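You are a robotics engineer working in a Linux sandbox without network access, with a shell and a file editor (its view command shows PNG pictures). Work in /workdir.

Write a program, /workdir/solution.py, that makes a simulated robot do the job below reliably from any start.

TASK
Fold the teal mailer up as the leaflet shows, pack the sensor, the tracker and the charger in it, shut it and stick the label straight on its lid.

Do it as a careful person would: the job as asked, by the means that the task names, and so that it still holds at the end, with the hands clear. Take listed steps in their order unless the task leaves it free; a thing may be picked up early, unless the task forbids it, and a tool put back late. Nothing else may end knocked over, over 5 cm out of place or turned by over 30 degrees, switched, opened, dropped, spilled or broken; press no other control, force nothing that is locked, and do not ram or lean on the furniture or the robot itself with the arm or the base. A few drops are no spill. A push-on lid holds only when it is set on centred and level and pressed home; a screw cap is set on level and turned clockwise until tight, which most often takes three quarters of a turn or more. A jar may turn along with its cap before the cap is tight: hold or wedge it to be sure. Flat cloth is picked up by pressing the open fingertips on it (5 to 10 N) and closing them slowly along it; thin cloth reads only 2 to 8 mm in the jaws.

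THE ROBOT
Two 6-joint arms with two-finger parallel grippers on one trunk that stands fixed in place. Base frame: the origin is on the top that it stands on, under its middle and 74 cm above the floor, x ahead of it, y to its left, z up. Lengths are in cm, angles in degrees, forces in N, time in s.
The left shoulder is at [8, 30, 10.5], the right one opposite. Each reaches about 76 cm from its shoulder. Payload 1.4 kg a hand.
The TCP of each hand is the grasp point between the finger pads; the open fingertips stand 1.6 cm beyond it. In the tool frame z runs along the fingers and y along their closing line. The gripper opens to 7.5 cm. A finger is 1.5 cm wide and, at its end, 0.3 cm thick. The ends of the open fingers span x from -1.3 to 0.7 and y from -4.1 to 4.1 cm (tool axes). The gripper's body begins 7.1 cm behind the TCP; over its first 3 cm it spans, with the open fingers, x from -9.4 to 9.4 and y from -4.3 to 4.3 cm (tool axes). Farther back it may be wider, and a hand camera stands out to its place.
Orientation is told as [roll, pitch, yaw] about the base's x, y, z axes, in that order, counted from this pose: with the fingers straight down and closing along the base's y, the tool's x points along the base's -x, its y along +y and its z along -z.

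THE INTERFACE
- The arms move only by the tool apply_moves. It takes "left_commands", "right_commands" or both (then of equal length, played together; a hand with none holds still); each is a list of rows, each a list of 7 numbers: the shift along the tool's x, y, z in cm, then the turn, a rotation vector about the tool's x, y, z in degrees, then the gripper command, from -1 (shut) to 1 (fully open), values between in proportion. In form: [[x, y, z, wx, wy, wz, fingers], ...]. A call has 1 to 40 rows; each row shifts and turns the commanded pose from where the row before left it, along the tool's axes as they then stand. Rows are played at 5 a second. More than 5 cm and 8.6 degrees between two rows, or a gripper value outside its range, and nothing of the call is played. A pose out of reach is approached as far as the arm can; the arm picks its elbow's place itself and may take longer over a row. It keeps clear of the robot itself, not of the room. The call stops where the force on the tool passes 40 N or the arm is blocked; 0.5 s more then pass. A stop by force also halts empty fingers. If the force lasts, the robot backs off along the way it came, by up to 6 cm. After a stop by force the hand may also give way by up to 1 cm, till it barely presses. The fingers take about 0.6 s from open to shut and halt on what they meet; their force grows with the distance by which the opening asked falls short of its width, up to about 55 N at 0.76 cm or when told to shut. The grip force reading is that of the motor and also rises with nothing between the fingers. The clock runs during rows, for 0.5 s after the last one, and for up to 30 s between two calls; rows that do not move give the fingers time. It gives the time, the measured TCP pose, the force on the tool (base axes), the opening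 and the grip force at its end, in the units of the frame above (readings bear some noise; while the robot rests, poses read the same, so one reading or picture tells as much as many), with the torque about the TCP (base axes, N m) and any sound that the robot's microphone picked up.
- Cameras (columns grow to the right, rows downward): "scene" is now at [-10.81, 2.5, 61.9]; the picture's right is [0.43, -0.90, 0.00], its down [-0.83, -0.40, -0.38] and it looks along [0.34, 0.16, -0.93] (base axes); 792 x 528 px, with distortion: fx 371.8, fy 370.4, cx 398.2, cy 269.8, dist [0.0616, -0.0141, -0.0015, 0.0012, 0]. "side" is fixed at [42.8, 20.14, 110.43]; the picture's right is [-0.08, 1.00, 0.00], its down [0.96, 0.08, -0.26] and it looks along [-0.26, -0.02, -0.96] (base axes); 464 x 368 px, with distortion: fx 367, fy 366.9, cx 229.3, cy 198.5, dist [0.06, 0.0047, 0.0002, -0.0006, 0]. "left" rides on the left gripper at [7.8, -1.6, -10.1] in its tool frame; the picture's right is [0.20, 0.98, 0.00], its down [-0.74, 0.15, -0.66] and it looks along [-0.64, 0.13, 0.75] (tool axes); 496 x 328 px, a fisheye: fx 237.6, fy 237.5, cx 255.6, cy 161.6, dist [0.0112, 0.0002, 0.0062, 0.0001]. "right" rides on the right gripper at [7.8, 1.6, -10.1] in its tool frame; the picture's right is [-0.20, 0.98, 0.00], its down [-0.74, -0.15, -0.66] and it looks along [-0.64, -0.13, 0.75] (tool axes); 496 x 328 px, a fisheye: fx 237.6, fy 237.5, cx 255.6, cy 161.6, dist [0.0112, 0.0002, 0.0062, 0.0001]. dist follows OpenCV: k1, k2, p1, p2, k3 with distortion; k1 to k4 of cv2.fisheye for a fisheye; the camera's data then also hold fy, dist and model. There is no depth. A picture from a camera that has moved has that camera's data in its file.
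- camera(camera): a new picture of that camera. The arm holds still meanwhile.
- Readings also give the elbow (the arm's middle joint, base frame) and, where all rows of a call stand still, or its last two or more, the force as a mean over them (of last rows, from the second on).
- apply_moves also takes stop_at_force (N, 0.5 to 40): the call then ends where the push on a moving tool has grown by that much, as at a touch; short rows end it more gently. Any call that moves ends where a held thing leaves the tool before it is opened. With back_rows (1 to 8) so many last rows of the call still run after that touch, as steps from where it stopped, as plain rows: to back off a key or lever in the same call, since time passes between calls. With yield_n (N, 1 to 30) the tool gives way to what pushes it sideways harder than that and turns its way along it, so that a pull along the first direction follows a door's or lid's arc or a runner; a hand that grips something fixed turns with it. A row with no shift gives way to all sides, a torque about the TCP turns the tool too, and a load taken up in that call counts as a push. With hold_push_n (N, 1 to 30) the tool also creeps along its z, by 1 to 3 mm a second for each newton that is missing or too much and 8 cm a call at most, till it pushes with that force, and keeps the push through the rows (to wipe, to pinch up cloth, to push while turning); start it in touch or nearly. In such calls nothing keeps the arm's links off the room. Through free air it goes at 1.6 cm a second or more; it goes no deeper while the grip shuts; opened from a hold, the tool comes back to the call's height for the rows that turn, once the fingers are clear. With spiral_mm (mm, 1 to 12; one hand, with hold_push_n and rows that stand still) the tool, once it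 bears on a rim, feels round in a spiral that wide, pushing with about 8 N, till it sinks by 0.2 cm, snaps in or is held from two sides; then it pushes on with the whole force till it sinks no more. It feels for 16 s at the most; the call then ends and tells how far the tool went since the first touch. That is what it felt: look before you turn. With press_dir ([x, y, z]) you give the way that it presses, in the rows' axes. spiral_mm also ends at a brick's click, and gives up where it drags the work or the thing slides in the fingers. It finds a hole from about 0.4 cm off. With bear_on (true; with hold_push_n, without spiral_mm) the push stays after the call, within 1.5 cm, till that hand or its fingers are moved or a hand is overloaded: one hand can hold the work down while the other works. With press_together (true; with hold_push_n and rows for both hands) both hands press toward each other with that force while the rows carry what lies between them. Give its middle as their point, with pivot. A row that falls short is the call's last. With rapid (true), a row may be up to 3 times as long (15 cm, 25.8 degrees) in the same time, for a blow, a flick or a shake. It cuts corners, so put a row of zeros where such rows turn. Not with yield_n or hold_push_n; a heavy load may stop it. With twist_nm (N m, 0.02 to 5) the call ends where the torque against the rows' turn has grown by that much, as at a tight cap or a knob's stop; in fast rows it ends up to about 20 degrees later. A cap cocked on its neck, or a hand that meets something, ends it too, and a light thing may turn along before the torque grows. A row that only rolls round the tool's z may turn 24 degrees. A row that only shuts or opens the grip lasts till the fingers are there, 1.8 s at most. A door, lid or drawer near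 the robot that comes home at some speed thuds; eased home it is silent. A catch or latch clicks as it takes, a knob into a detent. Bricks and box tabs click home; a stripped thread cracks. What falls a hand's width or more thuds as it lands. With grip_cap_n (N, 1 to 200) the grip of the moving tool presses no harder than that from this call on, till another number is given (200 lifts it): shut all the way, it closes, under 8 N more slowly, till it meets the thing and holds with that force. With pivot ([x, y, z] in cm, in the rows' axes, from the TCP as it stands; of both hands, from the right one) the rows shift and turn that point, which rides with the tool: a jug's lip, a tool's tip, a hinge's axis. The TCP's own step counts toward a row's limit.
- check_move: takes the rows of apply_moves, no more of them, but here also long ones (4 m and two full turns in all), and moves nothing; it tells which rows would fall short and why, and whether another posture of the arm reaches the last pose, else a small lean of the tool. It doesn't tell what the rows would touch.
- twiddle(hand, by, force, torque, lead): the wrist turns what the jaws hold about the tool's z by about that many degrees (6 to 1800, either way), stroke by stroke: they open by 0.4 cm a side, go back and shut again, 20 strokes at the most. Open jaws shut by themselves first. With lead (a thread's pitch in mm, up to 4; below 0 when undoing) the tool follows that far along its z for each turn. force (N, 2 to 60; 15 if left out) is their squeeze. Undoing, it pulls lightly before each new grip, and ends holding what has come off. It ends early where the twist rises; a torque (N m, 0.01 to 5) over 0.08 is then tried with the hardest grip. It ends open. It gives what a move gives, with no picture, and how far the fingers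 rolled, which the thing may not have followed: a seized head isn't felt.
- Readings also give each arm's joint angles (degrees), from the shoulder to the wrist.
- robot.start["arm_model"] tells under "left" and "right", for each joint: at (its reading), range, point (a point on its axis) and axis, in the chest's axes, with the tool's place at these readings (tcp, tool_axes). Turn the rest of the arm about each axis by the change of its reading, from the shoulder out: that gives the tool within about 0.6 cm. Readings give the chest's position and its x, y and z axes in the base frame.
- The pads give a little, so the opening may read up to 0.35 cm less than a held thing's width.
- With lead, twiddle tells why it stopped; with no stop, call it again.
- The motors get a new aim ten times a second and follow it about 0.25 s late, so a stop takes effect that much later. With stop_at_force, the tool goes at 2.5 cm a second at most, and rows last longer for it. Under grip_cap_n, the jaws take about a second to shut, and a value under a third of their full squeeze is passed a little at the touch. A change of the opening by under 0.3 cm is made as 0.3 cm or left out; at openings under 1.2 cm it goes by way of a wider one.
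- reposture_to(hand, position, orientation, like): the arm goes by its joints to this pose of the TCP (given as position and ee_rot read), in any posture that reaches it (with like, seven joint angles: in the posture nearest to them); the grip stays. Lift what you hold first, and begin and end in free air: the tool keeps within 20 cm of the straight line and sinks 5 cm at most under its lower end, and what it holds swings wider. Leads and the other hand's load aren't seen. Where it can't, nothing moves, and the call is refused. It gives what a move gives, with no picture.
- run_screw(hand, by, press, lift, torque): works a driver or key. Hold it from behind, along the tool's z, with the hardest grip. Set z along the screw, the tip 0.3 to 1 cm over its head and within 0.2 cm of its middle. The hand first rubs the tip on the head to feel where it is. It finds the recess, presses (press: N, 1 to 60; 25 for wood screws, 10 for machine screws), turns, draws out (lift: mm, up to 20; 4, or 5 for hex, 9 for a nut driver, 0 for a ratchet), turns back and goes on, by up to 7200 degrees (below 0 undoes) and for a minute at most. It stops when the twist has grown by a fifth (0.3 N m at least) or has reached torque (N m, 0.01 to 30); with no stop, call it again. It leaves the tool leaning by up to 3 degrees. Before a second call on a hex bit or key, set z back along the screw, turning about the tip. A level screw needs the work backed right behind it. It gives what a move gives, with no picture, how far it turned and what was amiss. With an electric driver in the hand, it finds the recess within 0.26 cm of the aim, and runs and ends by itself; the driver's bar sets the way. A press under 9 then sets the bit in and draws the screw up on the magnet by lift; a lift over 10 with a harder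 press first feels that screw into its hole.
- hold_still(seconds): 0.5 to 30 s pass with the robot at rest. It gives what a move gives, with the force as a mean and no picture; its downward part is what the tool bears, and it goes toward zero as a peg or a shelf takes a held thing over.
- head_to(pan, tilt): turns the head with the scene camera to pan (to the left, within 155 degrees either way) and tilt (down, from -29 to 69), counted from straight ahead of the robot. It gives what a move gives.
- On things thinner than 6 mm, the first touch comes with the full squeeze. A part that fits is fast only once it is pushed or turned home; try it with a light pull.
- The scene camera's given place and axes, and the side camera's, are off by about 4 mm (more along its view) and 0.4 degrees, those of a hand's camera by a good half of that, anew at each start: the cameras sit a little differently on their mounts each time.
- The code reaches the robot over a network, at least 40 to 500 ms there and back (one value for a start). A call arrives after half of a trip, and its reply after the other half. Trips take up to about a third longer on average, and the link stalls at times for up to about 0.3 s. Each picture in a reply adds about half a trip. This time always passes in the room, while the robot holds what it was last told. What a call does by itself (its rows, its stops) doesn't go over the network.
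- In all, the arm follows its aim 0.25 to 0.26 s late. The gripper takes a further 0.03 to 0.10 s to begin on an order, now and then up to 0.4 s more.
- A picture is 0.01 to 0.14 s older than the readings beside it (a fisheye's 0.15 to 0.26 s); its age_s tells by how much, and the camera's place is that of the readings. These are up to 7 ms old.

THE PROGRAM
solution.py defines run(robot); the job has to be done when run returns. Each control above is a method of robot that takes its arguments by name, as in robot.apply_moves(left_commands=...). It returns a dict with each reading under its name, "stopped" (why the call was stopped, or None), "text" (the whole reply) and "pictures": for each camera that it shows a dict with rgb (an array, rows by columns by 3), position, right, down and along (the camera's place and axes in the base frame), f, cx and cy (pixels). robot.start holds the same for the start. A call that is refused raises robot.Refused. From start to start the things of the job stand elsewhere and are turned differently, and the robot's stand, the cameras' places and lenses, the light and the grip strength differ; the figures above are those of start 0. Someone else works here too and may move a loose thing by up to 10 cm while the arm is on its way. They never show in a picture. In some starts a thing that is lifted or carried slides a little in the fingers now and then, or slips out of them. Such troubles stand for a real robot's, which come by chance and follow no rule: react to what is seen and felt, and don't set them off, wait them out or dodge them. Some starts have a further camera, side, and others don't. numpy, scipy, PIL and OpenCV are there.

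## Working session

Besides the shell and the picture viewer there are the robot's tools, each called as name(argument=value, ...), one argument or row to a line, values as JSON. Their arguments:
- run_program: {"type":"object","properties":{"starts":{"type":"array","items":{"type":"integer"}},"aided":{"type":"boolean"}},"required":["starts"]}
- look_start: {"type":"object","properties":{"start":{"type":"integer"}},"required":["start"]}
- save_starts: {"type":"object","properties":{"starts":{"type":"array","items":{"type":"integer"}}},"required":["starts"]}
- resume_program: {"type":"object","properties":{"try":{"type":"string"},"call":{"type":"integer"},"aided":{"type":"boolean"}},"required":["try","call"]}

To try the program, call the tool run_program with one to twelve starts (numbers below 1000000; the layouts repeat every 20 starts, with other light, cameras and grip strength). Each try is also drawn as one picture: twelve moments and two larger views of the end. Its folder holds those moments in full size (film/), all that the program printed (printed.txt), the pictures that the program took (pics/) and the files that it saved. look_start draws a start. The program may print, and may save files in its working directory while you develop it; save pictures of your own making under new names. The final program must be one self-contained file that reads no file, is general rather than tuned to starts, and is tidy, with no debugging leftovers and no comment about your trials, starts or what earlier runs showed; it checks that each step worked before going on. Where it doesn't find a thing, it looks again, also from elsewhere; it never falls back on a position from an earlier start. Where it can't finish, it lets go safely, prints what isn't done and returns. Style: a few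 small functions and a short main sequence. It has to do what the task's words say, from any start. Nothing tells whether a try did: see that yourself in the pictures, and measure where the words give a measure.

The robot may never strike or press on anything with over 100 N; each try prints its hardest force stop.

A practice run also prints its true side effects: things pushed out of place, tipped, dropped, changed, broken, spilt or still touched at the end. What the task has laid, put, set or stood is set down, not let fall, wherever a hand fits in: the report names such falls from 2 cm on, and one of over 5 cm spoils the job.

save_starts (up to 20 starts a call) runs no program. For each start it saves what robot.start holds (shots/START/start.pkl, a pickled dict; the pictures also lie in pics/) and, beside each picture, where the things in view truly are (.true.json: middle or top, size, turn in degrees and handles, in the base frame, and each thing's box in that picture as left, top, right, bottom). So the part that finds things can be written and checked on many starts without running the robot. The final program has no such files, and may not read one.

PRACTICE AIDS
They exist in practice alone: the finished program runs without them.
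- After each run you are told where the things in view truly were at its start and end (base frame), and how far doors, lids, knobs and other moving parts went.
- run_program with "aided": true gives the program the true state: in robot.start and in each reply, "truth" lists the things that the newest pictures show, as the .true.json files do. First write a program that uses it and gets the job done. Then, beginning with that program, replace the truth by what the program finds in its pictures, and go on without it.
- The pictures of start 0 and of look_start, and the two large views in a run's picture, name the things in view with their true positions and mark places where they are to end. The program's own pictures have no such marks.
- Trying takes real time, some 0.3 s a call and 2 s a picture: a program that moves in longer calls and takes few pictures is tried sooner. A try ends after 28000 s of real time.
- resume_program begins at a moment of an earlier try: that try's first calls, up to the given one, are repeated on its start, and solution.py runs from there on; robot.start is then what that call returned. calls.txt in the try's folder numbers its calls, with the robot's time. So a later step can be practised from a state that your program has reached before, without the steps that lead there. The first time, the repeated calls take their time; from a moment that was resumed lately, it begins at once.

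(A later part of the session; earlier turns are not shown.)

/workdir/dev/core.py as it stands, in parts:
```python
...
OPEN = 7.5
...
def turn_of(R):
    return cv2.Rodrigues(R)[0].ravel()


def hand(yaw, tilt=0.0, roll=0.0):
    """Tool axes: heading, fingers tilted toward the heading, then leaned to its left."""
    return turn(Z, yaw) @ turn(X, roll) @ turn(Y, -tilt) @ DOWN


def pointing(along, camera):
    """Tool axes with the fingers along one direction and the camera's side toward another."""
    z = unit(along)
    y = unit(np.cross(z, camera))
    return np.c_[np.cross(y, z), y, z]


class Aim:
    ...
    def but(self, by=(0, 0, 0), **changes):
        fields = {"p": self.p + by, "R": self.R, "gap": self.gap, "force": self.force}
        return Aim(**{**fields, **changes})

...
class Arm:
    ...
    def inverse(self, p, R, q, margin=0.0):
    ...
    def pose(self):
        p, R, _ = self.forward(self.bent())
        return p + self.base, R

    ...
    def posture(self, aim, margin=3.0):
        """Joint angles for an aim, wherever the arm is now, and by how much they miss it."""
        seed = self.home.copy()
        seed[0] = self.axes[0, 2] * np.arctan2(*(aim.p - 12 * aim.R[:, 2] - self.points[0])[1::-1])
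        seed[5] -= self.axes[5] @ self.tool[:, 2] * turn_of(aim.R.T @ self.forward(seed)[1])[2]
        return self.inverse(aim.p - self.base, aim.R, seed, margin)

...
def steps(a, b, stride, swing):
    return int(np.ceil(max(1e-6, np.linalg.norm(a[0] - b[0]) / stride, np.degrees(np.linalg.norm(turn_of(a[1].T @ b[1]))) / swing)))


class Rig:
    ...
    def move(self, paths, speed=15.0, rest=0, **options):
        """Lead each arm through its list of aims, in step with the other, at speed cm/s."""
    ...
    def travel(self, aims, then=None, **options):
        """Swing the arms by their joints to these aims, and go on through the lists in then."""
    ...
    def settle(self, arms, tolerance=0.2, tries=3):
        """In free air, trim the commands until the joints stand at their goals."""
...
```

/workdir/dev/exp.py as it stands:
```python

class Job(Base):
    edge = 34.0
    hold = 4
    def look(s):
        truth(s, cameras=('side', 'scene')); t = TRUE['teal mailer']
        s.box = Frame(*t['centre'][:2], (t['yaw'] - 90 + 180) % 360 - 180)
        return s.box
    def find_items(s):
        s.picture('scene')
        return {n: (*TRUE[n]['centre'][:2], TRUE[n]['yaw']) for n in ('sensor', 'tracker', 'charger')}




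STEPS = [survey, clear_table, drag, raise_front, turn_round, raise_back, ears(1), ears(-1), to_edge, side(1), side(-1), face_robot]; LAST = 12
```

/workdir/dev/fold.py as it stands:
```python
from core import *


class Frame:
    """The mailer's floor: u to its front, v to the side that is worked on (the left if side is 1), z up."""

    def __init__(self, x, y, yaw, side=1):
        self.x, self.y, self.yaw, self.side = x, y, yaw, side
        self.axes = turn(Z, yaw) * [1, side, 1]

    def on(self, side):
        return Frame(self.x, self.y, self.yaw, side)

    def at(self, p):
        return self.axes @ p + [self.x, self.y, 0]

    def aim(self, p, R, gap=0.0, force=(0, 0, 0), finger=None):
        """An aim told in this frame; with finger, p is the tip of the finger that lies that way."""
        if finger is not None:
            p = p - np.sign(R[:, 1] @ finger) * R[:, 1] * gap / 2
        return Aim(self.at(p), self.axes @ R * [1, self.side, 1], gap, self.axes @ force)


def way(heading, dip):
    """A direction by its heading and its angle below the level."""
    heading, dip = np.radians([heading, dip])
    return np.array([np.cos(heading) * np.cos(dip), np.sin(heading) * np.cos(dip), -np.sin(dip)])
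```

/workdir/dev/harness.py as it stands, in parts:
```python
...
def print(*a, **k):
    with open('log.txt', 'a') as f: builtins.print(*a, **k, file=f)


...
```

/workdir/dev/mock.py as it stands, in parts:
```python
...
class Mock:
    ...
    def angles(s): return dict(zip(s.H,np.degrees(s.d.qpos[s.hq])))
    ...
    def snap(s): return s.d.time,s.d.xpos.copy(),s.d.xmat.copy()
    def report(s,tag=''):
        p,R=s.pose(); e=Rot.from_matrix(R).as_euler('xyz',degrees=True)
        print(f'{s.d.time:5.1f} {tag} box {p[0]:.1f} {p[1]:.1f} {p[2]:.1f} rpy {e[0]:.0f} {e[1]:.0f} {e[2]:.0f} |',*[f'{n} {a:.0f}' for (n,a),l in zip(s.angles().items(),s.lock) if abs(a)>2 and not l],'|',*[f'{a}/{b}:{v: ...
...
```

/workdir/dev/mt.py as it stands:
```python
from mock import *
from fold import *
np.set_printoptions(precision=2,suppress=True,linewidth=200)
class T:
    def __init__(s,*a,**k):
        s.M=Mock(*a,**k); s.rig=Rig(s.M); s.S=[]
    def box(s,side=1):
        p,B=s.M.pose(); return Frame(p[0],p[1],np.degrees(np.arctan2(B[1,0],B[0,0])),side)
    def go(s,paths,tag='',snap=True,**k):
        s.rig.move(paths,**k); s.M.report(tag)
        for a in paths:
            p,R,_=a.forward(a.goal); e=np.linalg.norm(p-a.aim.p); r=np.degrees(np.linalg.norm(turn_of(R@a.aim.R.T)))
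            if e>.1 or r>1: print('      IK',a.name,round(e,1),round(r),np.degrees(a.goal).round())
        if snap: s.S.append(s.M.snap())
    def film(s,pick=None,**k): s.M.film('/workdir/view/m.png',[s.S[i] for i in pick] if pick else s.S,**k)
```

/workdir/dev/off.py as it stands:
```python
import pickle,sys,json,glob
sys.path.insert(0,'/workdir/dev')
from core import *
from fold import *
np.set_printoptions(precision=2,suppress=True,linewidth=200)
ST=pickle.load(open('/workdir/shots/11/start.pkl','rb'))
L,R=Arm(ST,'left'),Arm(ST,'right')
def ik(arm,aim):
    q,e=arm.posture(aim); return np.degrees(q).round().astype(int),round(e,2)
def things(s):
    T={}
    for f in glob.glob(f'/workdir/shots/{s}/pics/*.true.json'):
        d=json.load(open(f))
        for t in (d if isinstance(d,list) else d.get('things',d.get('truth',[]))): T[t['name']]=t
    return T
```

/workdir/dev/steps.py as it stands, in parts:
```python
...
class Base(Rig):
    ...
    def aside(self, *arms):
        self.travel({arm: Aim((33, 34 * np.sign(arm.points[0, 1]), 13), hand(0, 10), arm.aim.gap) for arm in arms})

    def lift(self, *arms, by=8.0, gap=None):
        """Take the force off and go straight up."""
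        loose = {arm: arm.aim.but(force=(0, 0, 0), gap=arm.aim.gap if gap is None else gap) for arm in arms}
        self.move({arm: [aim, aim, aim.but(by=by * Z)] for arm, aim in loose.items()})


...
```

```bash
cd /workdir/dev
cat > lid.py <<'E'
from fold import *


def on_lid(opened, s, v, d=0.0):
    """A point s from the hinge and d under the lid, which stands open by that angle."""
    return np.array([-5.65, v, 6.45]) + s * way(0, -opened) + d * way(0, 90 - opened)


def wall_grip(box):
    return box.aim((1.5, -9.48, 3.8), hand(180, 35), 4)


def crease_tuck(job, opened):
    """Pinch the tuck flap at its side, roll it over, and bring the lid upright with it."""
    box, arm = job.look().on(-1), job.left

    def at(opened, folded, gap=0.0, press=0.0, v=5.3):
        along = way(0, folded - opened)
        R = pointing(-Y - 0.27 * along, -along)
        return box.aim(on_lid(opened, 11.05, 5.3) + 3.2 * along - (v - 5.3) * R[:, 2], R, gap, -press * way(0, -np.clip(opened, 70, 110)))

    job.travel({arm: at(opened, 0, OPEN, v=18)}); show(job, arm); truth(job)
    job.move({arm: at(opened, 0, OPEN)}, speed=10); local(job, box, arm); truth(job)
    job.move({arm: at(opened, 0)}, rest=3); local(job, box, arm); truth(job)
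    job.move({arm: [at(opened - 5, 25, press=2), at(120, 50, press=3), at(115, 80, press=4), at(110, 108, press=5)]}, speed=6, rest=1); local(job, box, arm); truth(job)
    job.move({arm: [at(95, 90, press=6), at(80, 75, press=6), at(65, 63, press=5), at(50, 55, press=4)]}, speed=6, rest=3); local(job, box, arm); truth(job)
    job.move({arm: [at(65, 56, press=3), at(85, 56, press=1)]}, speed=6); local(job, box, arm); truth(job)
    job.move({arm: [at(85, 56, 4), at(85, 56, 4), at(85, 56, 4, v=17)]}, speed=10); truth(job)
    job.aside(arm)


def crease_wing(job, side, opened):
    box, (holder, pusher) = job.look().on(side), (job.left, job.right)[::side]

    def at(angle, push=0.0, off=0.6, radius=4.0, lean=0):
        out, face = np.radians([angle, angle - 90])
        v, d = radius * np.array([np.cos(out), np.sin(out)]) + off * np.array([np.cos(face), np.sin(face)])
        force = on_lid(opened, 0, np.cos(face), np.sin(face)) - on_lid(opened, 0, 0, 0)
        return box.aim(on_lid(opened - lean, 6, 8.65 + v, d), pointing(way(np.interp(angle, [0, 100], [-75, -100]), 25), -Z), force=-push * force)

    hold = wall_grip(box)
    job.travel({holder: hold.but(by=6 * Z), pusher: at(-20, off=3, radius=12)})
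    job.move({holder: [hold, hold.but(gap=0)], pusher: at(-20, off=2)}, speed=8, rest=2); local(job, box, pusher, holder); truth(job)
    for knots in ([at(0, 1), at(25, 2, lean=10)], [at(50, 3, lean=15)], [at(75, 3, lean=10), at(95, 3, lean=5)]):
        job.move({pusher: knots}, speed=6); local(job, box, pusher); truth(job)
    job.move({pusher: [at(60), at(50, off=4), at(40, off=6, radius=8)]}, speed=10)
    job.lift(holder, gap=4, by=5); truth(job)
    job.aside(pusher, holder)
E
cat > mj.py <<'E'
from mt import *
import steps, lid, builtins
LOCK=('front','back','fear','bear','outer','top','inner')
class MJ(steps.Base):
    edge=34
    def __init__(s,x=27.5,y=-.4,yaw=180,angles=None,most=None,items=(),**k):
        s.M=Mock(x,y,yaw,angles={**{n:90 for n in LOCK},'lid':-45,**(angles or {})},lock=LOCK,most={'lid':90,**(most or {})},**k)
        b=s.M.m.body('floor'); b.mass[0]+=.12
        super().__init__(s.M); s.S=[]
        s.aside(s.left,s.right); s.M.log={}
    def look(s):
        p,B=s.M.pose(); s.box=Frame(p[0],p[1],np.degrees(np.arctan2(B[1,0],B[0,0]))); return s.box
    def opened(s): return 90-s.M.angles()['lid']
    def film(s,pick=None,**k): s.M.film('/workdir/view/m.png',[s.S[i] for i in pick] if pick else s.S,**k)
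def truth(job,tag='',**k): job.M.report(tag); job.S.append(job.M.snap())
def show(job,*a): pass
def local(job,box,*arms):
    for a in arms:
        at = lambda p: (box.axes.T @ (p - box.at((0, 0, 0)))).round(1)
        p, R = a.pose()
        print('       ',a.name[0], 'aim', at(a.aim.p), 'is', at(p), 'rot', round(np.degrees(np.linalg.norm(turn_of(R @ a.aim.R.T)))), 'F', (box.axes.T @ a.force).round(), 'w', a.gap, np.degrees(a.goal).round())
for m in (steps,lid): m.truth,m.show,m.local=truth,show,local
E
cat > t13.py <<'E'
from mj import *
j=MJ()
lid.crease_tuck(j,j.opened())
lid.crease_wing(j,-1,j.opened())
lid.crease_wing(j,1,j.opened())
j.film(pick=[0,1,3,4,6,7,8,10,12,13,15,16],views=((150,25),),centre=(28,0,10),scale=7,size=(330,300))
E
time python3 t13.py
```

```text
  6.6  box 27.5 -0.4 0.2 rpy 0 -0 180 | lid -47 |
        l aim [-16.    5.3  16.2] is [-16.    5.2  16.2] rot 0 F [18. -8. -4.] w 7.5 [ 11.  42.  63.  75.  10. -43.]
  8.6  box 27.5 -0.4 0.2 rpy 0 -0 180 | lid -47 |
        l aim [-16.    5.3  16.2] is [-16.    4.9  16.8] rot 2 F [ 16. -13.  -4.] w -0.01 [ 11.  42.  63.  75.  10. -43.]
 10.0  box 25.5 0.8 0.3 rpy -1 0 176 | lid -50 tuck 4 | L.finger/tuck:71
        l aim [-6.2  5.3 16.9] is [-5.1  4.9 14.8] rot 5 F [2. 0. 8.] w 0.18 [ 25. -11. 164. -62.  40. -89.]
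 15.0  box 25.3 -1.5 0.6 rpy -2 -0 -170 | lid -44 tuck 130 | L.finger/tuck:73
     ? IK left 3.0 [ 45. -54. 174. -18.  58. -99.]
        l aim [ 4.6  5.3 14.6] is [ 4.1  5.5 16.5] rot 8 F [0. 3. 5.] w 0.16 [ 45. -54. 174. -18.  58. -99.]
 18.6  box 23.1 -1.3 0.7 rpy -3 0 -145 | lid -20 tuck 117 wing- -13 | L.finger/tuck:83 L.rail/wing-:7
     ? IK left 2.0 [ 29. -36. 156. -19.  43. -70.]
        l aim [-1.9  5.3 19. ] is [-2.3  5.3 20.4] rot 2 F [ 8. -1. -8.] w 0.14 [ 29. -36. 156. -19.  43. -70.]
 20.6  box 24.2 -1.0 2.6 rpy -13 2 -148 | lid -31 tuck 101 wing- -8 | L.finger/tuck:94 L.rail/wing-:6
     ? IK left 0.6 [ -11.  -46.  146.   45.    8. -116.]
 22.8  box 25.5 -1.4 0.2 rpy -0 0 -156 | lid -46 tuck 69 | L.rail/wing-:2 L.finger/tuck:57
      STOP 0 [array([  2., -47.,  -6.])]Traceback (most recent call last):
  File "/workdir/dev/t13.py", line 3, in <module>
    lid.crease_tuck(j,j.opened())
    ~~~~~~~~~~~~~~~^^^^^^^^^^^^^^
  File "/workdir/dev/lid.py", line 29, in crease_tuck
    job.aside(arm)
    ~~~~~~~~~^^^^^
  File "/workdir/dev/steps.py", line 18, in aside
    self.travel({arm: Aim((33, 34 * np.sign(arm.points[0, 1]), 13), hand(0, 10), arm.aim.gap) for arm in arms})
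    ~~~~~~~~~~~^^^^^^^^^^^^^^^^^^^^^^^^^^^^^^^^^^^^^^^^^^^^^^^^^^^^^^^^^^^^^^^^^^^^^^^^^^^^^^^^^^^^^^^^^^^^^^^^
  File "/workdir/dev/core.py", line 249, in travel
    self.move(paths, **{"speed": 20, **options})
    ~~~~~~~~~^^^^^^^^^^^^^^^^^^^^^^^^^^^^^^^^^^^
  File "/workdir/dev/core.py", line 239, in move
    raise Stuck(f"the arm was held up ({cut})")
core.Stuck: the arm was held up (force)

real	0m2.505s
user	0m2.473s
sys	0m0.111s
```

View /workdir/view/m.png

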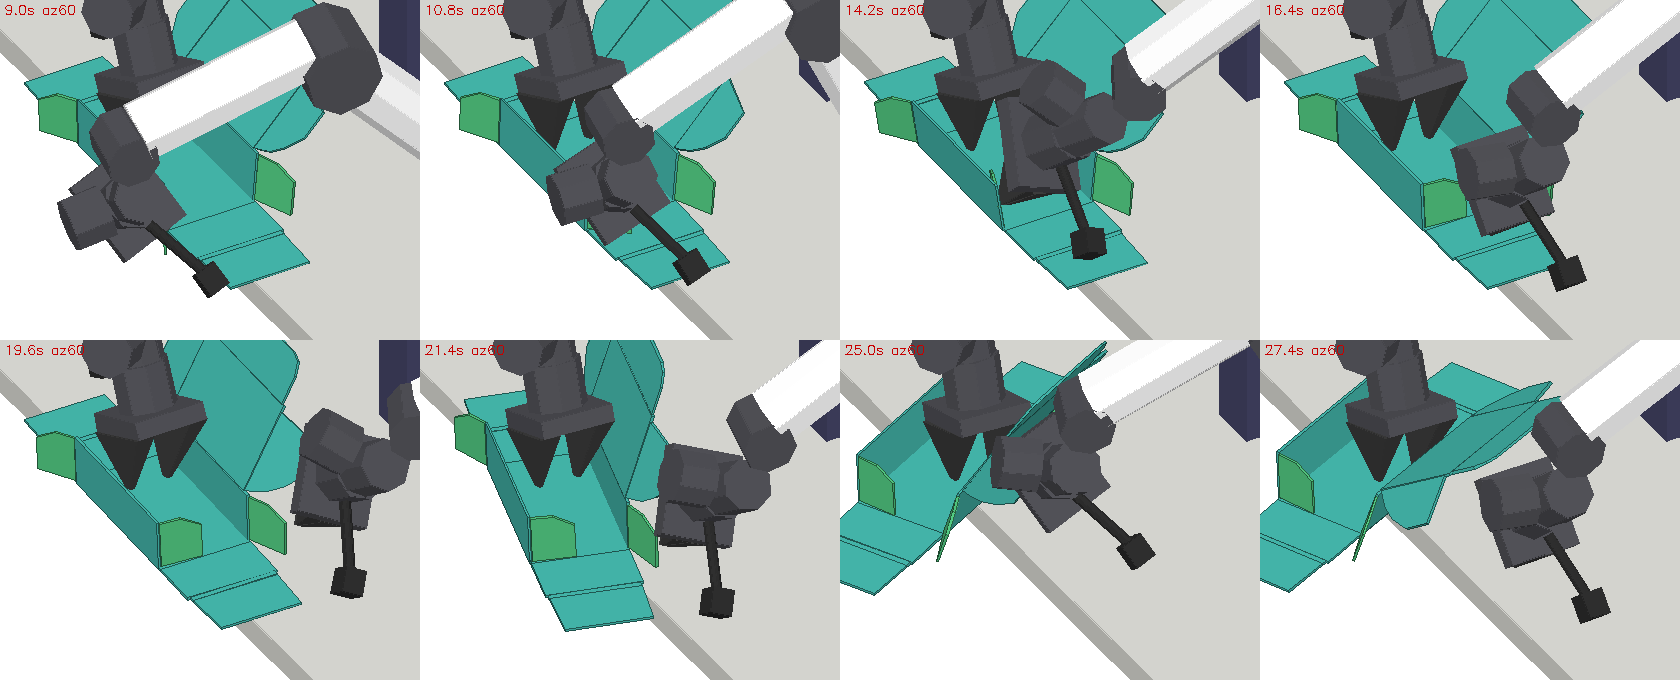

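```bash
cd /workdir/dev; cat > lid.py <<'E'
from fold import *


def on_lid(opened, s, v, d=0.0):
    """A point s from the hinge and d under the lid, which stands open by that angle."""
    return np.array([-5.65, v, 6.45]) + s * way(0, -opened) + d * way(0, 90 - opened)


def sweep_wing(job, box, pusher, opened):
    def at(angle, push=0.0, off=0.6, radius=4.0):
        out = np.array([0, np.cos(np.radians(angle)), 0]) + np.sin(np.radians(angle)) * way(0, 90 - opened)
        face = np.cross(way(0, -opened), out)
        face = face * np.sign(face @ (Y - way(0, 90 - opened)) + 1e-6) if -40 < angle < 130 else face
        R = pointing(way(np.interp(angle, [0, 100], [-95, -105]), np.interp(angle, [0, 100], [15, 35])), X)
        return box.aim(on_lid(opened, 6, 8.65) + radius * out + off * face, R, force=-push * face)

    job.travel({pusher: at(-20, off=3, radius=12)})
    job.move({pusher: at(-20, off=2)}, speed=8); local(job, box, pusher); truth(job)
    for knots in ([at(0, 1), at(25, 2)], [at(50, 3)], [at(75, 3), at(100, 3)]):
        job.move({pusher: knots}, speed=6); local(job, box, pusher); truth(job)
    job.move({pusher: [at(60), at(50, off=4), at(40, off=6, radius=8)]}, speed=10)


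def crease_flaps(job, opened):
    box, pusher, holder = job.look().on(1), job.right, job.left

    def tuck(angle, push=0.0, off=0.6, radius=4.3, v=2):
        out, face = way(0, angle - opened), way(0, angle - opened - 90)
        R = pointing(way(np.interp(angle, [0, 110], [-85, -110]), np.interp(angle, [0, 110], [10, 30])), X)
        return box.aim(on_lid(opened, 11.05, v) + radius * out + off * face, R, force=-push * face)

    along = way(0, -opened)
    grip = box.aim(on_lid(opened, 9.3, -6.3), pointing(Y + 0.15 * along, along), OPEN)
    job.travel({holder: grip.but(by=-11 * grip.R[:, 2])}); truth(job)
    job.move({holder: grip}, speed=10)
    job.move({holder: grip.but(gap=0)}, rest=3); local(job, box, holder); truth(job)
    job.travel({pusher: tuck(-20, off=2, v=17)})
    job.move({pusher: tuck(-20, off=2)}, speed=10); local(job, box, pusher); truth(job)
    for knots in ([tuck(0, 1), tuck(25, 4)], [tuck(50, 5), tuck(80, 5)], [tuck(108, 5)]):
        job.move({pusher: knots}, speed=6); local(job, box, pusher); truth(job)
    job.move({pusher: [tuck(60), tuck(45, off=2), tuck(45, off=2, v=18)]}, speed=10)
    sweep_wing(job, box, pusher, opened)
    job.move({holder: [grip, grip, grip.but(by=-11 * grip.R[:, 2])]}, speed=10); truth(job)
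    job.aside(pusher, holder)
    box, pusher, holder = job.look().on(-1), job.left, job.right
    hold = box.aim((1.5, -9.48, 3.8), hand(180, 35), 4)
    job.travel({holder: hold.but(by=6 * Z)})
    job.move({holder: [hold, hold.but(gap=0)]}, speed=8, rest=2); local(job, box, holder)
    sweep_wing(job, box, pusher, job.opened())
    job.lift(holder, gap=4, by=5); truth(job)
    job.aside(pusher, holder)


def lower_lid(job, opened):
    """Press both wings in from the sides and bring the lid down with them until the walls hold them."""
    box = job.look()

    def both(opened, v, s=7.5, d=3.3, push=0.0):
        return {arm: box.on(side).aim(on_lid(opened, s, v, d), pointing(way(-105, 30), X), force=(0, -push, 0))
                for arm, side in ((job.right, 1), (job.left, -1))}

    job.travel(both(opened, 18, 8, 2.0))
    job.move(both(opened, 13.5, 8, 2.0), speed=8); job.settle([job.left, job.right]); truth(job)
    for knot in [(opened - 5, 10.5, 8, 3, 2), (opened - 10, 8.6, 8, 3.3, 3), (110, 8.4, 7.7, 3.3, 4), (90, 8.4, 7.4, 3.3, 4), (70, 8.4, 7.2, 3.3, 4), (55, 8.6, 7.0, 2.6, 4), (42, 8.8, 7.0, 2.0, 4)]:
        job.move(both(*knot), speed=5); local(job, box.on(1), job.right); truth(job)
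    job.move(both(42, 18, 7.0, 2.0), speed=8); truth(job)
E
cat > t13.py <<'E'
from mj import *
j=MJ()
try:
    lid.crease_flaps(j,j.opened())
    lid.lower_lid(j,j.opened())
except Stuck as e: print(e)
print(len(j.S))
j.film(pick=list(range(1,len(j.S),2))[:12],views=((130,25),),centre=(30,0,10),scale=7,size=(330,300))
E
time python3 t13.py
```

```text
  7.6  box 27.5 -0.4 0.2 rpy 0 -0 180 | lid -47 |
     ? IK left 4.9 [  9.  33. 106.  60.   4. 116.]
      STOP 0 [array([ 4., 42., -1.])]
the arm was held up (force)
1
real	0m0.814s
user	0m0.955s
sys	0m0.071s
```

View /workdir/view/m.png

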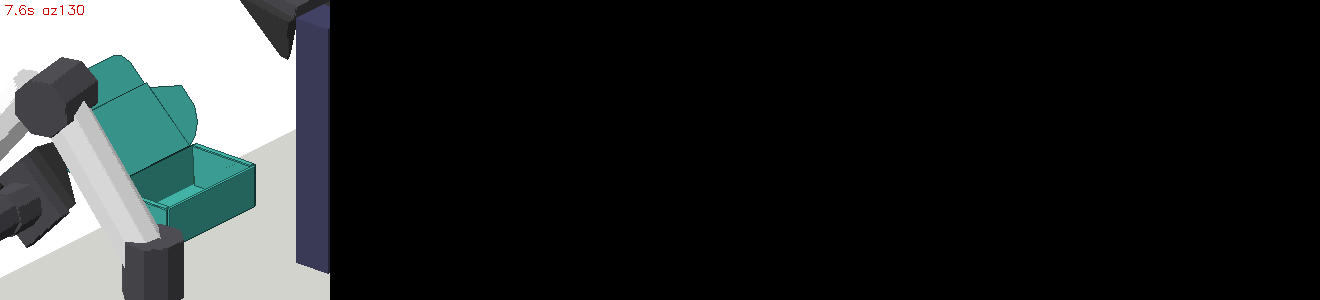

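```bash
cd /workdir/dev; cat > t12.py <<'E'
from off import *
from lid import on_lid
def margin(arm,aims):
    m=99; q=None
    for a in aims:
        q,e=arm.posture(a) if q is None else arm.inverse(a.p,a.R,q,1)
        if e>.1: return -1,None
        d=np.degrees(q); lim=np.degrees(arm.limits)
        m=min(m,(d-lim[:,0]).min(),(lim[:,1]-d).min(),d[4]-15,165-d[4],165-d[2])
    return round(m),d.round()
res=[]
for yaw in (-180,-165,-150,-195):
  for y in (0,-8,8):
    b=Frame(28,y,yaw).on(-1)
    for g in (10,20,30,45,60):
      for p0,p1 in ((135,135),(125,135),(125,150),(135,150),(120,165)):
        aims=[]
        for t in np.linspace(0,1,6):
            phi=p0+(p1-p0)*t; al=way(0,108*t-phi)
            aims.append(b.aim(on_lid(phi,11.05,5.3)+3.2*al,pointing(-Y*np.cos(np.radians(g))-al*np.sin(np.radians(g)),-al)))
        res.append((margin(L,aims)[0],yaw,y,g,p0,p1))
for yaw in (-180,-165,-150,-195):
  for y in (0,-8,8): print('roll',max(r for r in res if r[1]==yaw and r[2]==y))
for yaw in (-180,-165,-150,-135):
  for y in (0,-8):
    b=Frame(28,y,yaw).on(-1); out=[]
    for phi in (135,120):
     for g in (-15,0,15,30):
      al=way(0,-phi); a=b.aim(on_lid(phi,9.3,6.3),pointing(-Y*np.cos(np.radians(g))+al*np.sin(np.radians(g)),al))
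      out.append((margin(L,[a.but(by=-10*a.R[:,2]),a])[0],phi,g))
    print('corner',yaw,y,max(out))
E
python3 t12.py
```

```text
roll (2, -180, 0, 20, 120, 165)
roll (12, -180, -8, 30, 120, 165)
roll (-1, -180, 8, 60, 135, 150)
roll (12, -165, 0, 30, 120, 165)
roll (18, -165, -8, 30, 120, 165)
roll (2, -165, 8, 20, 120, 165)
roll (23, -150, 0, 45, 120, 165)
roll (31, -150, -8, 45, 120, 165)
roll (11, -150, 8, 30, 120, 165)
roll (-1, -195, 0, 60, 135, 150)
roll (-1, -195, -8, 60, 135, 150)
roll (-1, -195, 8, 60, 135, 150)
corner -180 0 (-1, 135, 30)
corner -180 -8 (-1, 135, 30)
corner -165 0 (-1, 135, 30)
corner -165 -8 (-1, 135, 30)
corner -150 0 (-1, 135, 30)
corner -150 -8 (-1, 135, 30)
corner -135 0 (-1, 135, 30)
corner -135 -8 (-1, 135, 30)
```

```bash
cd /workdir; ls; ls dev; wc -l dev/*.py; cat dev/build.sh; cat dev/core.py
```

```text
dev
pics
runs
shots
solution.py
start0
view
allv.pkl
build.sh
calib.pkl
core.py
dbg.py
exp.py
flat.py
fold.py
geo.py
harness.py
kin.py
lib0.py
lid.py
mj.py
mock.py
montage.py
mt.py
off.py
pr.sh
see.py
steps.py
sysid.py
t1.py
t10.py
t11.py
t12.py
t13.py
t2.py
t3.py
t4.py
t5.py
t6.py
t7.py
t8.py
t9.py
tc.py
te.py
tm.py
tv.py
  276 dev/core.py
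   22 dev/dbg.py
   16 dev/exp.py
   40 dev/flat.py
   27 dev/fold.py
   42 dev/geo.py
  107 dev/harness.py
   35 dev/kin.py
   73 dev/lib0.py
   66 dev/lid.py
   22 dev/mj.py
  167 dev/mock.py
   17 dev/montage.py
   15 dev/mt.py
   15 dev/off.py
  153 dev/see.py
  292 dev/steps.py
   19 dev/sysid.py
   20 dev/t1.py
   13 dev/t10.py
   23 dev/t11.py
   31 dev/t12.py
    8 dev/t13.py
   16 dev/t2.py
   24 dev/t3.py
   20 dev/t4.py
   14 dev/t5.py
    7 dev/t6.py
   12 dev/t7.py
    6 dev/t8.py
   20 dev/t9.py
   23 dev/tc.py
    9 dev/te.py
   30 dev/tm.py
   19 dev/tv.py
 1699 total
#!/bin/bash
cd /workdir/dev; cat core.py $(ls see.py 2>/dev/null) <(grep -v '^from core' fold.py) $(ls steps.py 2>/dev/null) harness.py exp.py | grep -v '^from core\|^from see\|^from fold' > ../solution.py; python3 -c "import sys; sys.path.insert(0,'..'); import solution"
import re

import cv2
import numpy as np
from scipy.ndimage import map_coordinates
from scipy.optimize import least_squares
from scipy.spatial.transform import Rotation

X, Y, Z = np.eye(3)
DOWN = np.diag([-1.0, 1.0, -1.0])
TIP = np.array([-0.15, 0.0, 1.6])
JOINTS = [0, 1, 3, 4, 5, 6]
STIFFNESS = np.array([80.0, 80.0, 80.0, 10.0, 10.0, 10.0])
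FRICTION = np.radians([0.45, 0.85, 0.95, 0.8, 0.85, 0.8])
SAG = np.radians([0, 0.003, 0.008, 0.04, 0.075, 0.02])
OPEN = 7.5
HULL = np.array([(x, y * s, z) for s in (-1, 1) for x, y, z in
                 [(9.4, 2.9, -11.3), (9.4, 2.9, -14.1), (6.5, 2.9, -11.3), (-9.4, 4.3, -7.2), (0.8, 4.3, -7.2),
                  (-9.4, 4.3, -9.2), (-7.7, 3.3, -19.0), (-1.1, 3.3, -19.0)]])


class Stuck(Exception):
    """A step could not be done."""


def unit(v):
    v = np.asarray(v, float)
    return v / np.linalg.norm(v)


def spin(w):
    return cv2.Rodrigues(np.asarray(w, float))[0]


def turn(axis, degrees):
    return spin(unit(axis) * np.radians(degrees))


def turn_of(R):
    return cv2.Rodrigues(R)[0].ravel()


def hand(yaw, tilt=0.0, roll=0.0):
    """Tool axes: heading, fingers tilted toward the heading, then leaned to its left."""
    return turn(Z, yaw) @ turn(X, roll) @ turn(Y, -tilt) @ DOWN


def pointing(along, camera):
    """Tool axes with the fingers along one direction and the camera's side toward another."""
    z = unit(along)
    y = unit(np.cross(z, camera))
    return np.c_[np.cross(y, z), y, z]


class Aim:
    """Where the fingertips should be, with the opening and the force they should exert."""

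    def __init__(self, p, R, gap=0.0, force=(0, 0, 0)):
        self.p, self.R, self.gap, self.force = np.asarray(p, float), R, gap, np.asarray(force, float)

    def but(self, by=(0, 0, 0), **changes):
        fields = {"p": self.p + by, "R": self.R, "gap": self.gap, "force": self.force}
        return Aim(**{**fields, **changes})

    def toward(self, other, t):
        R = spin(turn_of(other.R @ self.R.T) * t) @ self.R
        return Aim(self.p + (other.p - self.p) * t, R, self.gap + (other.gap - self.gap) * t,
                   self.force + (other.force - self.force) * t)


class Arm:
    """Kinematics of one arm, with the joint zero errors and the friction of its soft joints."""

    def __init__(self, start, name):
        model, chest = start["arm_model"][name], np.array([0.0, 0.0, 10.5])
        self.name = name
        self.home = np.radians(model["at"])[JOINTS]
        self.limits = np.radians(model["range"])[JOINTS]
        self.points = np.array(model["point"])[JOINTS] + chest
        self.axes = np.array([unit(model["axis"][j]) for j in JOINTS])
        self.tool = Rotation.from_matrix(np.array(model["tool_axes"]).T).as_matrix()
        self.tip = np.array(model["tcp"]) + chest + self.tool @ TIP
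        self.zero, self.mount, self.base = np.zeros(6), np.zeros(6), np.zeros(3)
        self.trim = np.zeros(6)
        self.way = np.zeros(6)
        self.read(start)
        self.resync()

    def forward(self, q):
        R, t, points, axes = np.eye(3), np.zeros(3), [], []
        for point, axis, angle in zip(self.points, self.axes, q - self.home):
            points.append(R @ point + t)
            axes.append(R @ axis)
            step = spin(axis * angle)
            t, R = t + R @ (point - step @ point), R @ step
        p, axes = R @ self.tip + t, np.array(axes)
        return p, R @ self.tool, np.vstack([np.cross(axes, p - np.array(points)).T, 15 * axes.T])

    def inverse(self, p, R, q, margin=0.0):
        low, high = (self.limits + self.zero[:, None] + np.radians([margin, -margin])).T
        for _ in range(60):
            at, axes, jacobian = self.forward(q)
            error = np.r_[p - at, 15 * turn_of(R @ axes.T)]
            if np.linalg.norm(error) < 0.005:
                break
            weight = np.array([1, 1, 1, 0.3, 0.3, 0.3])
            free = np.ones(6)
            for _ in range(2):
                J = jacobian * weight[:, None] * free
                step = J.T @ np.linalg.solve(J @ J.T + 0.05 * np.eye(6), error * weight)
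                free = free * ~(((q <= low) & (step < 0)) | ((q >= high) & (step > 0)))
            if np.abs(step).max() < 1e-4:
                break
            q = np.clip(q + step * min(1, 0.3 / np.abs(step).max()), low, high)
        return q, np.linalg.norm(error)

    def read(self, reply):
        self.q = np.radians(reply[self.name + "_joint angles"])[JOINTS]
        R = Rotation.from_euler("xyz", reply[self.name + "_ee_rot"], degrees=True).as_matrix() @ DOWN
        self.told = (np.array(reply[self.name + "_position"]) + R @ TIP, R)
        self.gap = reply[self.name + "_gripper_width"]
        self.force = np.array(reply[self.name + "_ft_force"])

    def sag(self, q):
        """How far the weight of the hand bends each joint beyond what its motor reads."""
        _, R, jacobian = self.forward(q)
        return -SAG * (jacobian[2] + np.cross(-11 * R[:, 2], Z) @ jacobian[3:] / 15)

    def bent(self):
        return self.q + self.zero + self.sag(self.q)

    def pose(self):
        p, R, _ = self.forward(self.bent())
        return p + self.base, R

    def solve(self, aim, margin=1.5):
        return self.inverse(aim.p - self.base, aim.R, self.goal, margin)

    def posture(self, aim, margin=3.0):
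        """Joint angles for an aim, wherever the arm is now, and by how much they miss it."""
        seed = self.home.copy()
        seed[0] = self.axes[0, 2] * np.arctan2(*(aim.p - 12 * aim.R[:, 2] - self.points[0])[1::-1])
        seed[5] -= self.axes[5] @ self.tool[:, 2] * turn_of(aim.R.T @ self.forward(seed)[1])[2]
        return self.inverse(aim.p - self.base, aim.R, seed, margin)

    def reaches(self, aims):
        """Whether the hand gets to each aim, clear of the table, the mast and its own shoulder."""
        for aim in aims:
            hull = aim.p + HULL @ aim.R.T
            mast, shoulder = (np.linalg.norm((hull - post)[:, :2], axis=1).min() for post in (0, self.points[0]))
            if hull[:, 2].min() < 0.7 or mast < 6 or shoulder < 9 or self.posture(aim)[1] > 0.1:
                return False
        return True

    def resync(self):
        self.sent, self.goal = self.told, self.bent()
        self.aim = Aim(*self.pose(), gap=self.aim.gap if hasattr(self, "aim") else OPEN)

    def command(self, aim):
        """The pose to send so that the hand comes to lie at the aim and exerts its force."""
        goal, self.miss = self.solve(aim)
        self.worst = max(getattr(self, 'worst', 0), self.miss)
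        self.way = np.clip(self.way + (goal - self.goal) / np.radians(0.15), -1, 1)
        self.goal, self.aim = goal, aim
        load = self.forward(goal)[2][:3].T @ aim.force / 100 / STIFFNESS
        q = goal - self.zero - self.sag(goal) + self.way * FRICTION + self.trim + load
        return self.forward(np.clip(q, *(self.limits + np.radians([0.3, -0.3])).T))[:2]

    def rows(self, pose, count):
        (p0, R0), (p1, R1) = self.sent, pose
        shift, w = (p1 - R1 @ TIP - p0 + R0 @ TIP) / count, turn_of(R0.T @ R1) / count
        self.sent = pose
        grip = float(np.clip(2 * self.aim.gap / OPEN - 1, -1, 1))
        return [[*map(float, (R0 @ spin(w * k)).T @ shift), *map(float, np.degrees(w)), grip] for k in range(count)]


def steps(a, b, stride, swing):
    return int(np.ceil(max(1e-6, np.linalg.norm(a[0] - b[0]) / stride, np.degrees(np.linalg.norm(turn_of(a[1].T @ b[1]))) / swing)))


class Rig:
    """Both arms and the cameras."""

    clicks = 0

    def __init__(self, robot):
        self.robot = robot
        self.left, self.right = Arm(robot.start, "left"), Arm(robot.start, "right")
        self.reply = robot.start

    def take(self, reply):
        """Note a reply's readings, and tell why the call was cut short, if it was."""
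        self.reply = reply
        self.clicks += str(reply.get("heard")).count("click")
        cut = reply["stopped"] or next((f"{name}: {reply[name]}" for name in reply if "out of reach" in name), None)
        for arm in (self.left, self.right):
            arm.read(reply)
            if cut:
                arm.resync()
        return cut

    def play(self, ticks, **options):
        """Send the arms through these aims, a row or more for each; tells how many were begun, and what cut it."""
        rows, begun = {arm: [] for arm in ticks[0]}, []
        for count, tick in enumerate(ticks, 1):
            poses = {arm: arm.command(aim) for arm, aim in tick.items()}
            split = max(steps(arm.sent, pose, 4.6, 8.5) for arm, pose in poses.items())
            begun += [count] * split
            for arm, pose in poses.items():
                rows[arm] += arm.rows(pose, split)
        for arm in rows:  # DEV
            if arm.worst > 0.3: print('     ? IK', arm.name, round(arm.worst, 1), np.degrees(arm.goal).round())  # DEV
            arm.worst = 0  # DEV
        for first in range(0, len(begun), 40):
            chunk = {arm.name + "_commands": part[first:first + 40] for arm, part in rows.items()}
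            cut = self.take(self.robot.apply_moves(**chunk, **options))
            if cut:
                row = re.search(r"row (\d+)", cut)
                return begun[min(first + (int(row[1]) - 1 if row else 0), len(begun) - 1)], cut
        return len(ticks), None

    def move(self, paths, speed=15.0, rest=0, **options):
        """Lead each arm through its list of aims, in step with the other, at speed cm/s."""
        paths = {arm: [arm.aim] + (path if isinstance(path, list) else [path]) for arm, path in paths.items()}
        pressing = {arm: arm.aim for arm in (self.left, self.right) if arm.aim.force.any()}
        ticks = []
        for k in range(1, max(map(len, paths.values()))):
            legs = {arm: (path[min(k - 1, len(path) - 1)], path[min(k, len(path) - 1)]) for arm, path in paths.items()}
            count = max(steps((a.p, a.R), (b.p, b.R), speed / 5, 7.0) for a, b in legs.values())
            ticks += [{arm: a.toward(b, i / count) for arm, (a, b) in legs.items()} for i in range(1, count + 1)]
        ticks += ticks[-1:] * rest
        for _ in range(8):
            begun, cut = self.play(ticks, **options)
            if cut and "left the tool" not in cut and "out of reach" not in cut:
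                break
            if not cut or ("out of reach" in cut and begun == len(ticks) and not pressing):
                return
            ticks = [{**pressing, **tick} for tick in ticks[min(begun, len(ticks) - 1):]]
        raise Stuck(f"the arm was held up ({cut})")

    def travel(self, aims, then=None, **options):
        """Swing the arms by their joints to these aims, and go on through the lists in then."""
        ends = {arm: arm.posture(aim)[0] for arm, aim in aims.items()}
        count = int(max(np.degrees(np.abs(q - arm.goal)).max() for arm, q in ends.items()) / 7) + 1
        paths = {}
        for arm, q in ends.items():
            poses = [arm.forward(between) for between in np.linspace(arm.goal, q, count + 1)[1:]]
            paths[arm] = [Aim(p + arm.base, R, aims[arm].gap) for p, R, _ in poses] + (then or {}).get(arm, [])
        self.move(paths, **{"speed": 20, **options})

    def guide(self, arm, aims, speed=8.0, drift=(0, 0, 0)):
        """Go through the aims one by one, making up for the lag, but not where the hand presses hard."""
        for aim in aims:
            self.move({arm: aim.but(by=drift)}, speed)
            lag = aim.p - arm.pose()[0]
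            if np.linalg.norm(aim.force) > 7:
                lag -= unit(aim.force) * (unit(aim.force) @ lag)
            drift = np.clip(drift + 0.7 * lag, -2.5, 2.5)
        return drift

    def settle(self, arms, tolerance=0.2, tries=3):
        """In free air, trim the commands until the joints stand at their goals."""
        for _ in range(tries):
            off = [arm for arm in arms if np.linalg.norm(arm.forward(arm.bent())[0] - arm.forward(arm.goal)[0]) > tolerance]
            if not off:
                return
            for arm in off:
                error = arm.goal - arm.bent()
                short = (error * arm.way > 0) | (np.abs(error) < np.radians(0.15))
                arm.trim = np.clip(arm.trim + np.where(short, error, 0.5 * error), -0.02, 0.02)
                arm.way = np.where(short, arm.way, np.sign(error))
            self.move({arm: arm.aim for arm in off}, rest=1)

    def picture(self, name):
        self.shot = self.robot.camera(camera=name)
        return self.shot["pictures"][name]
```

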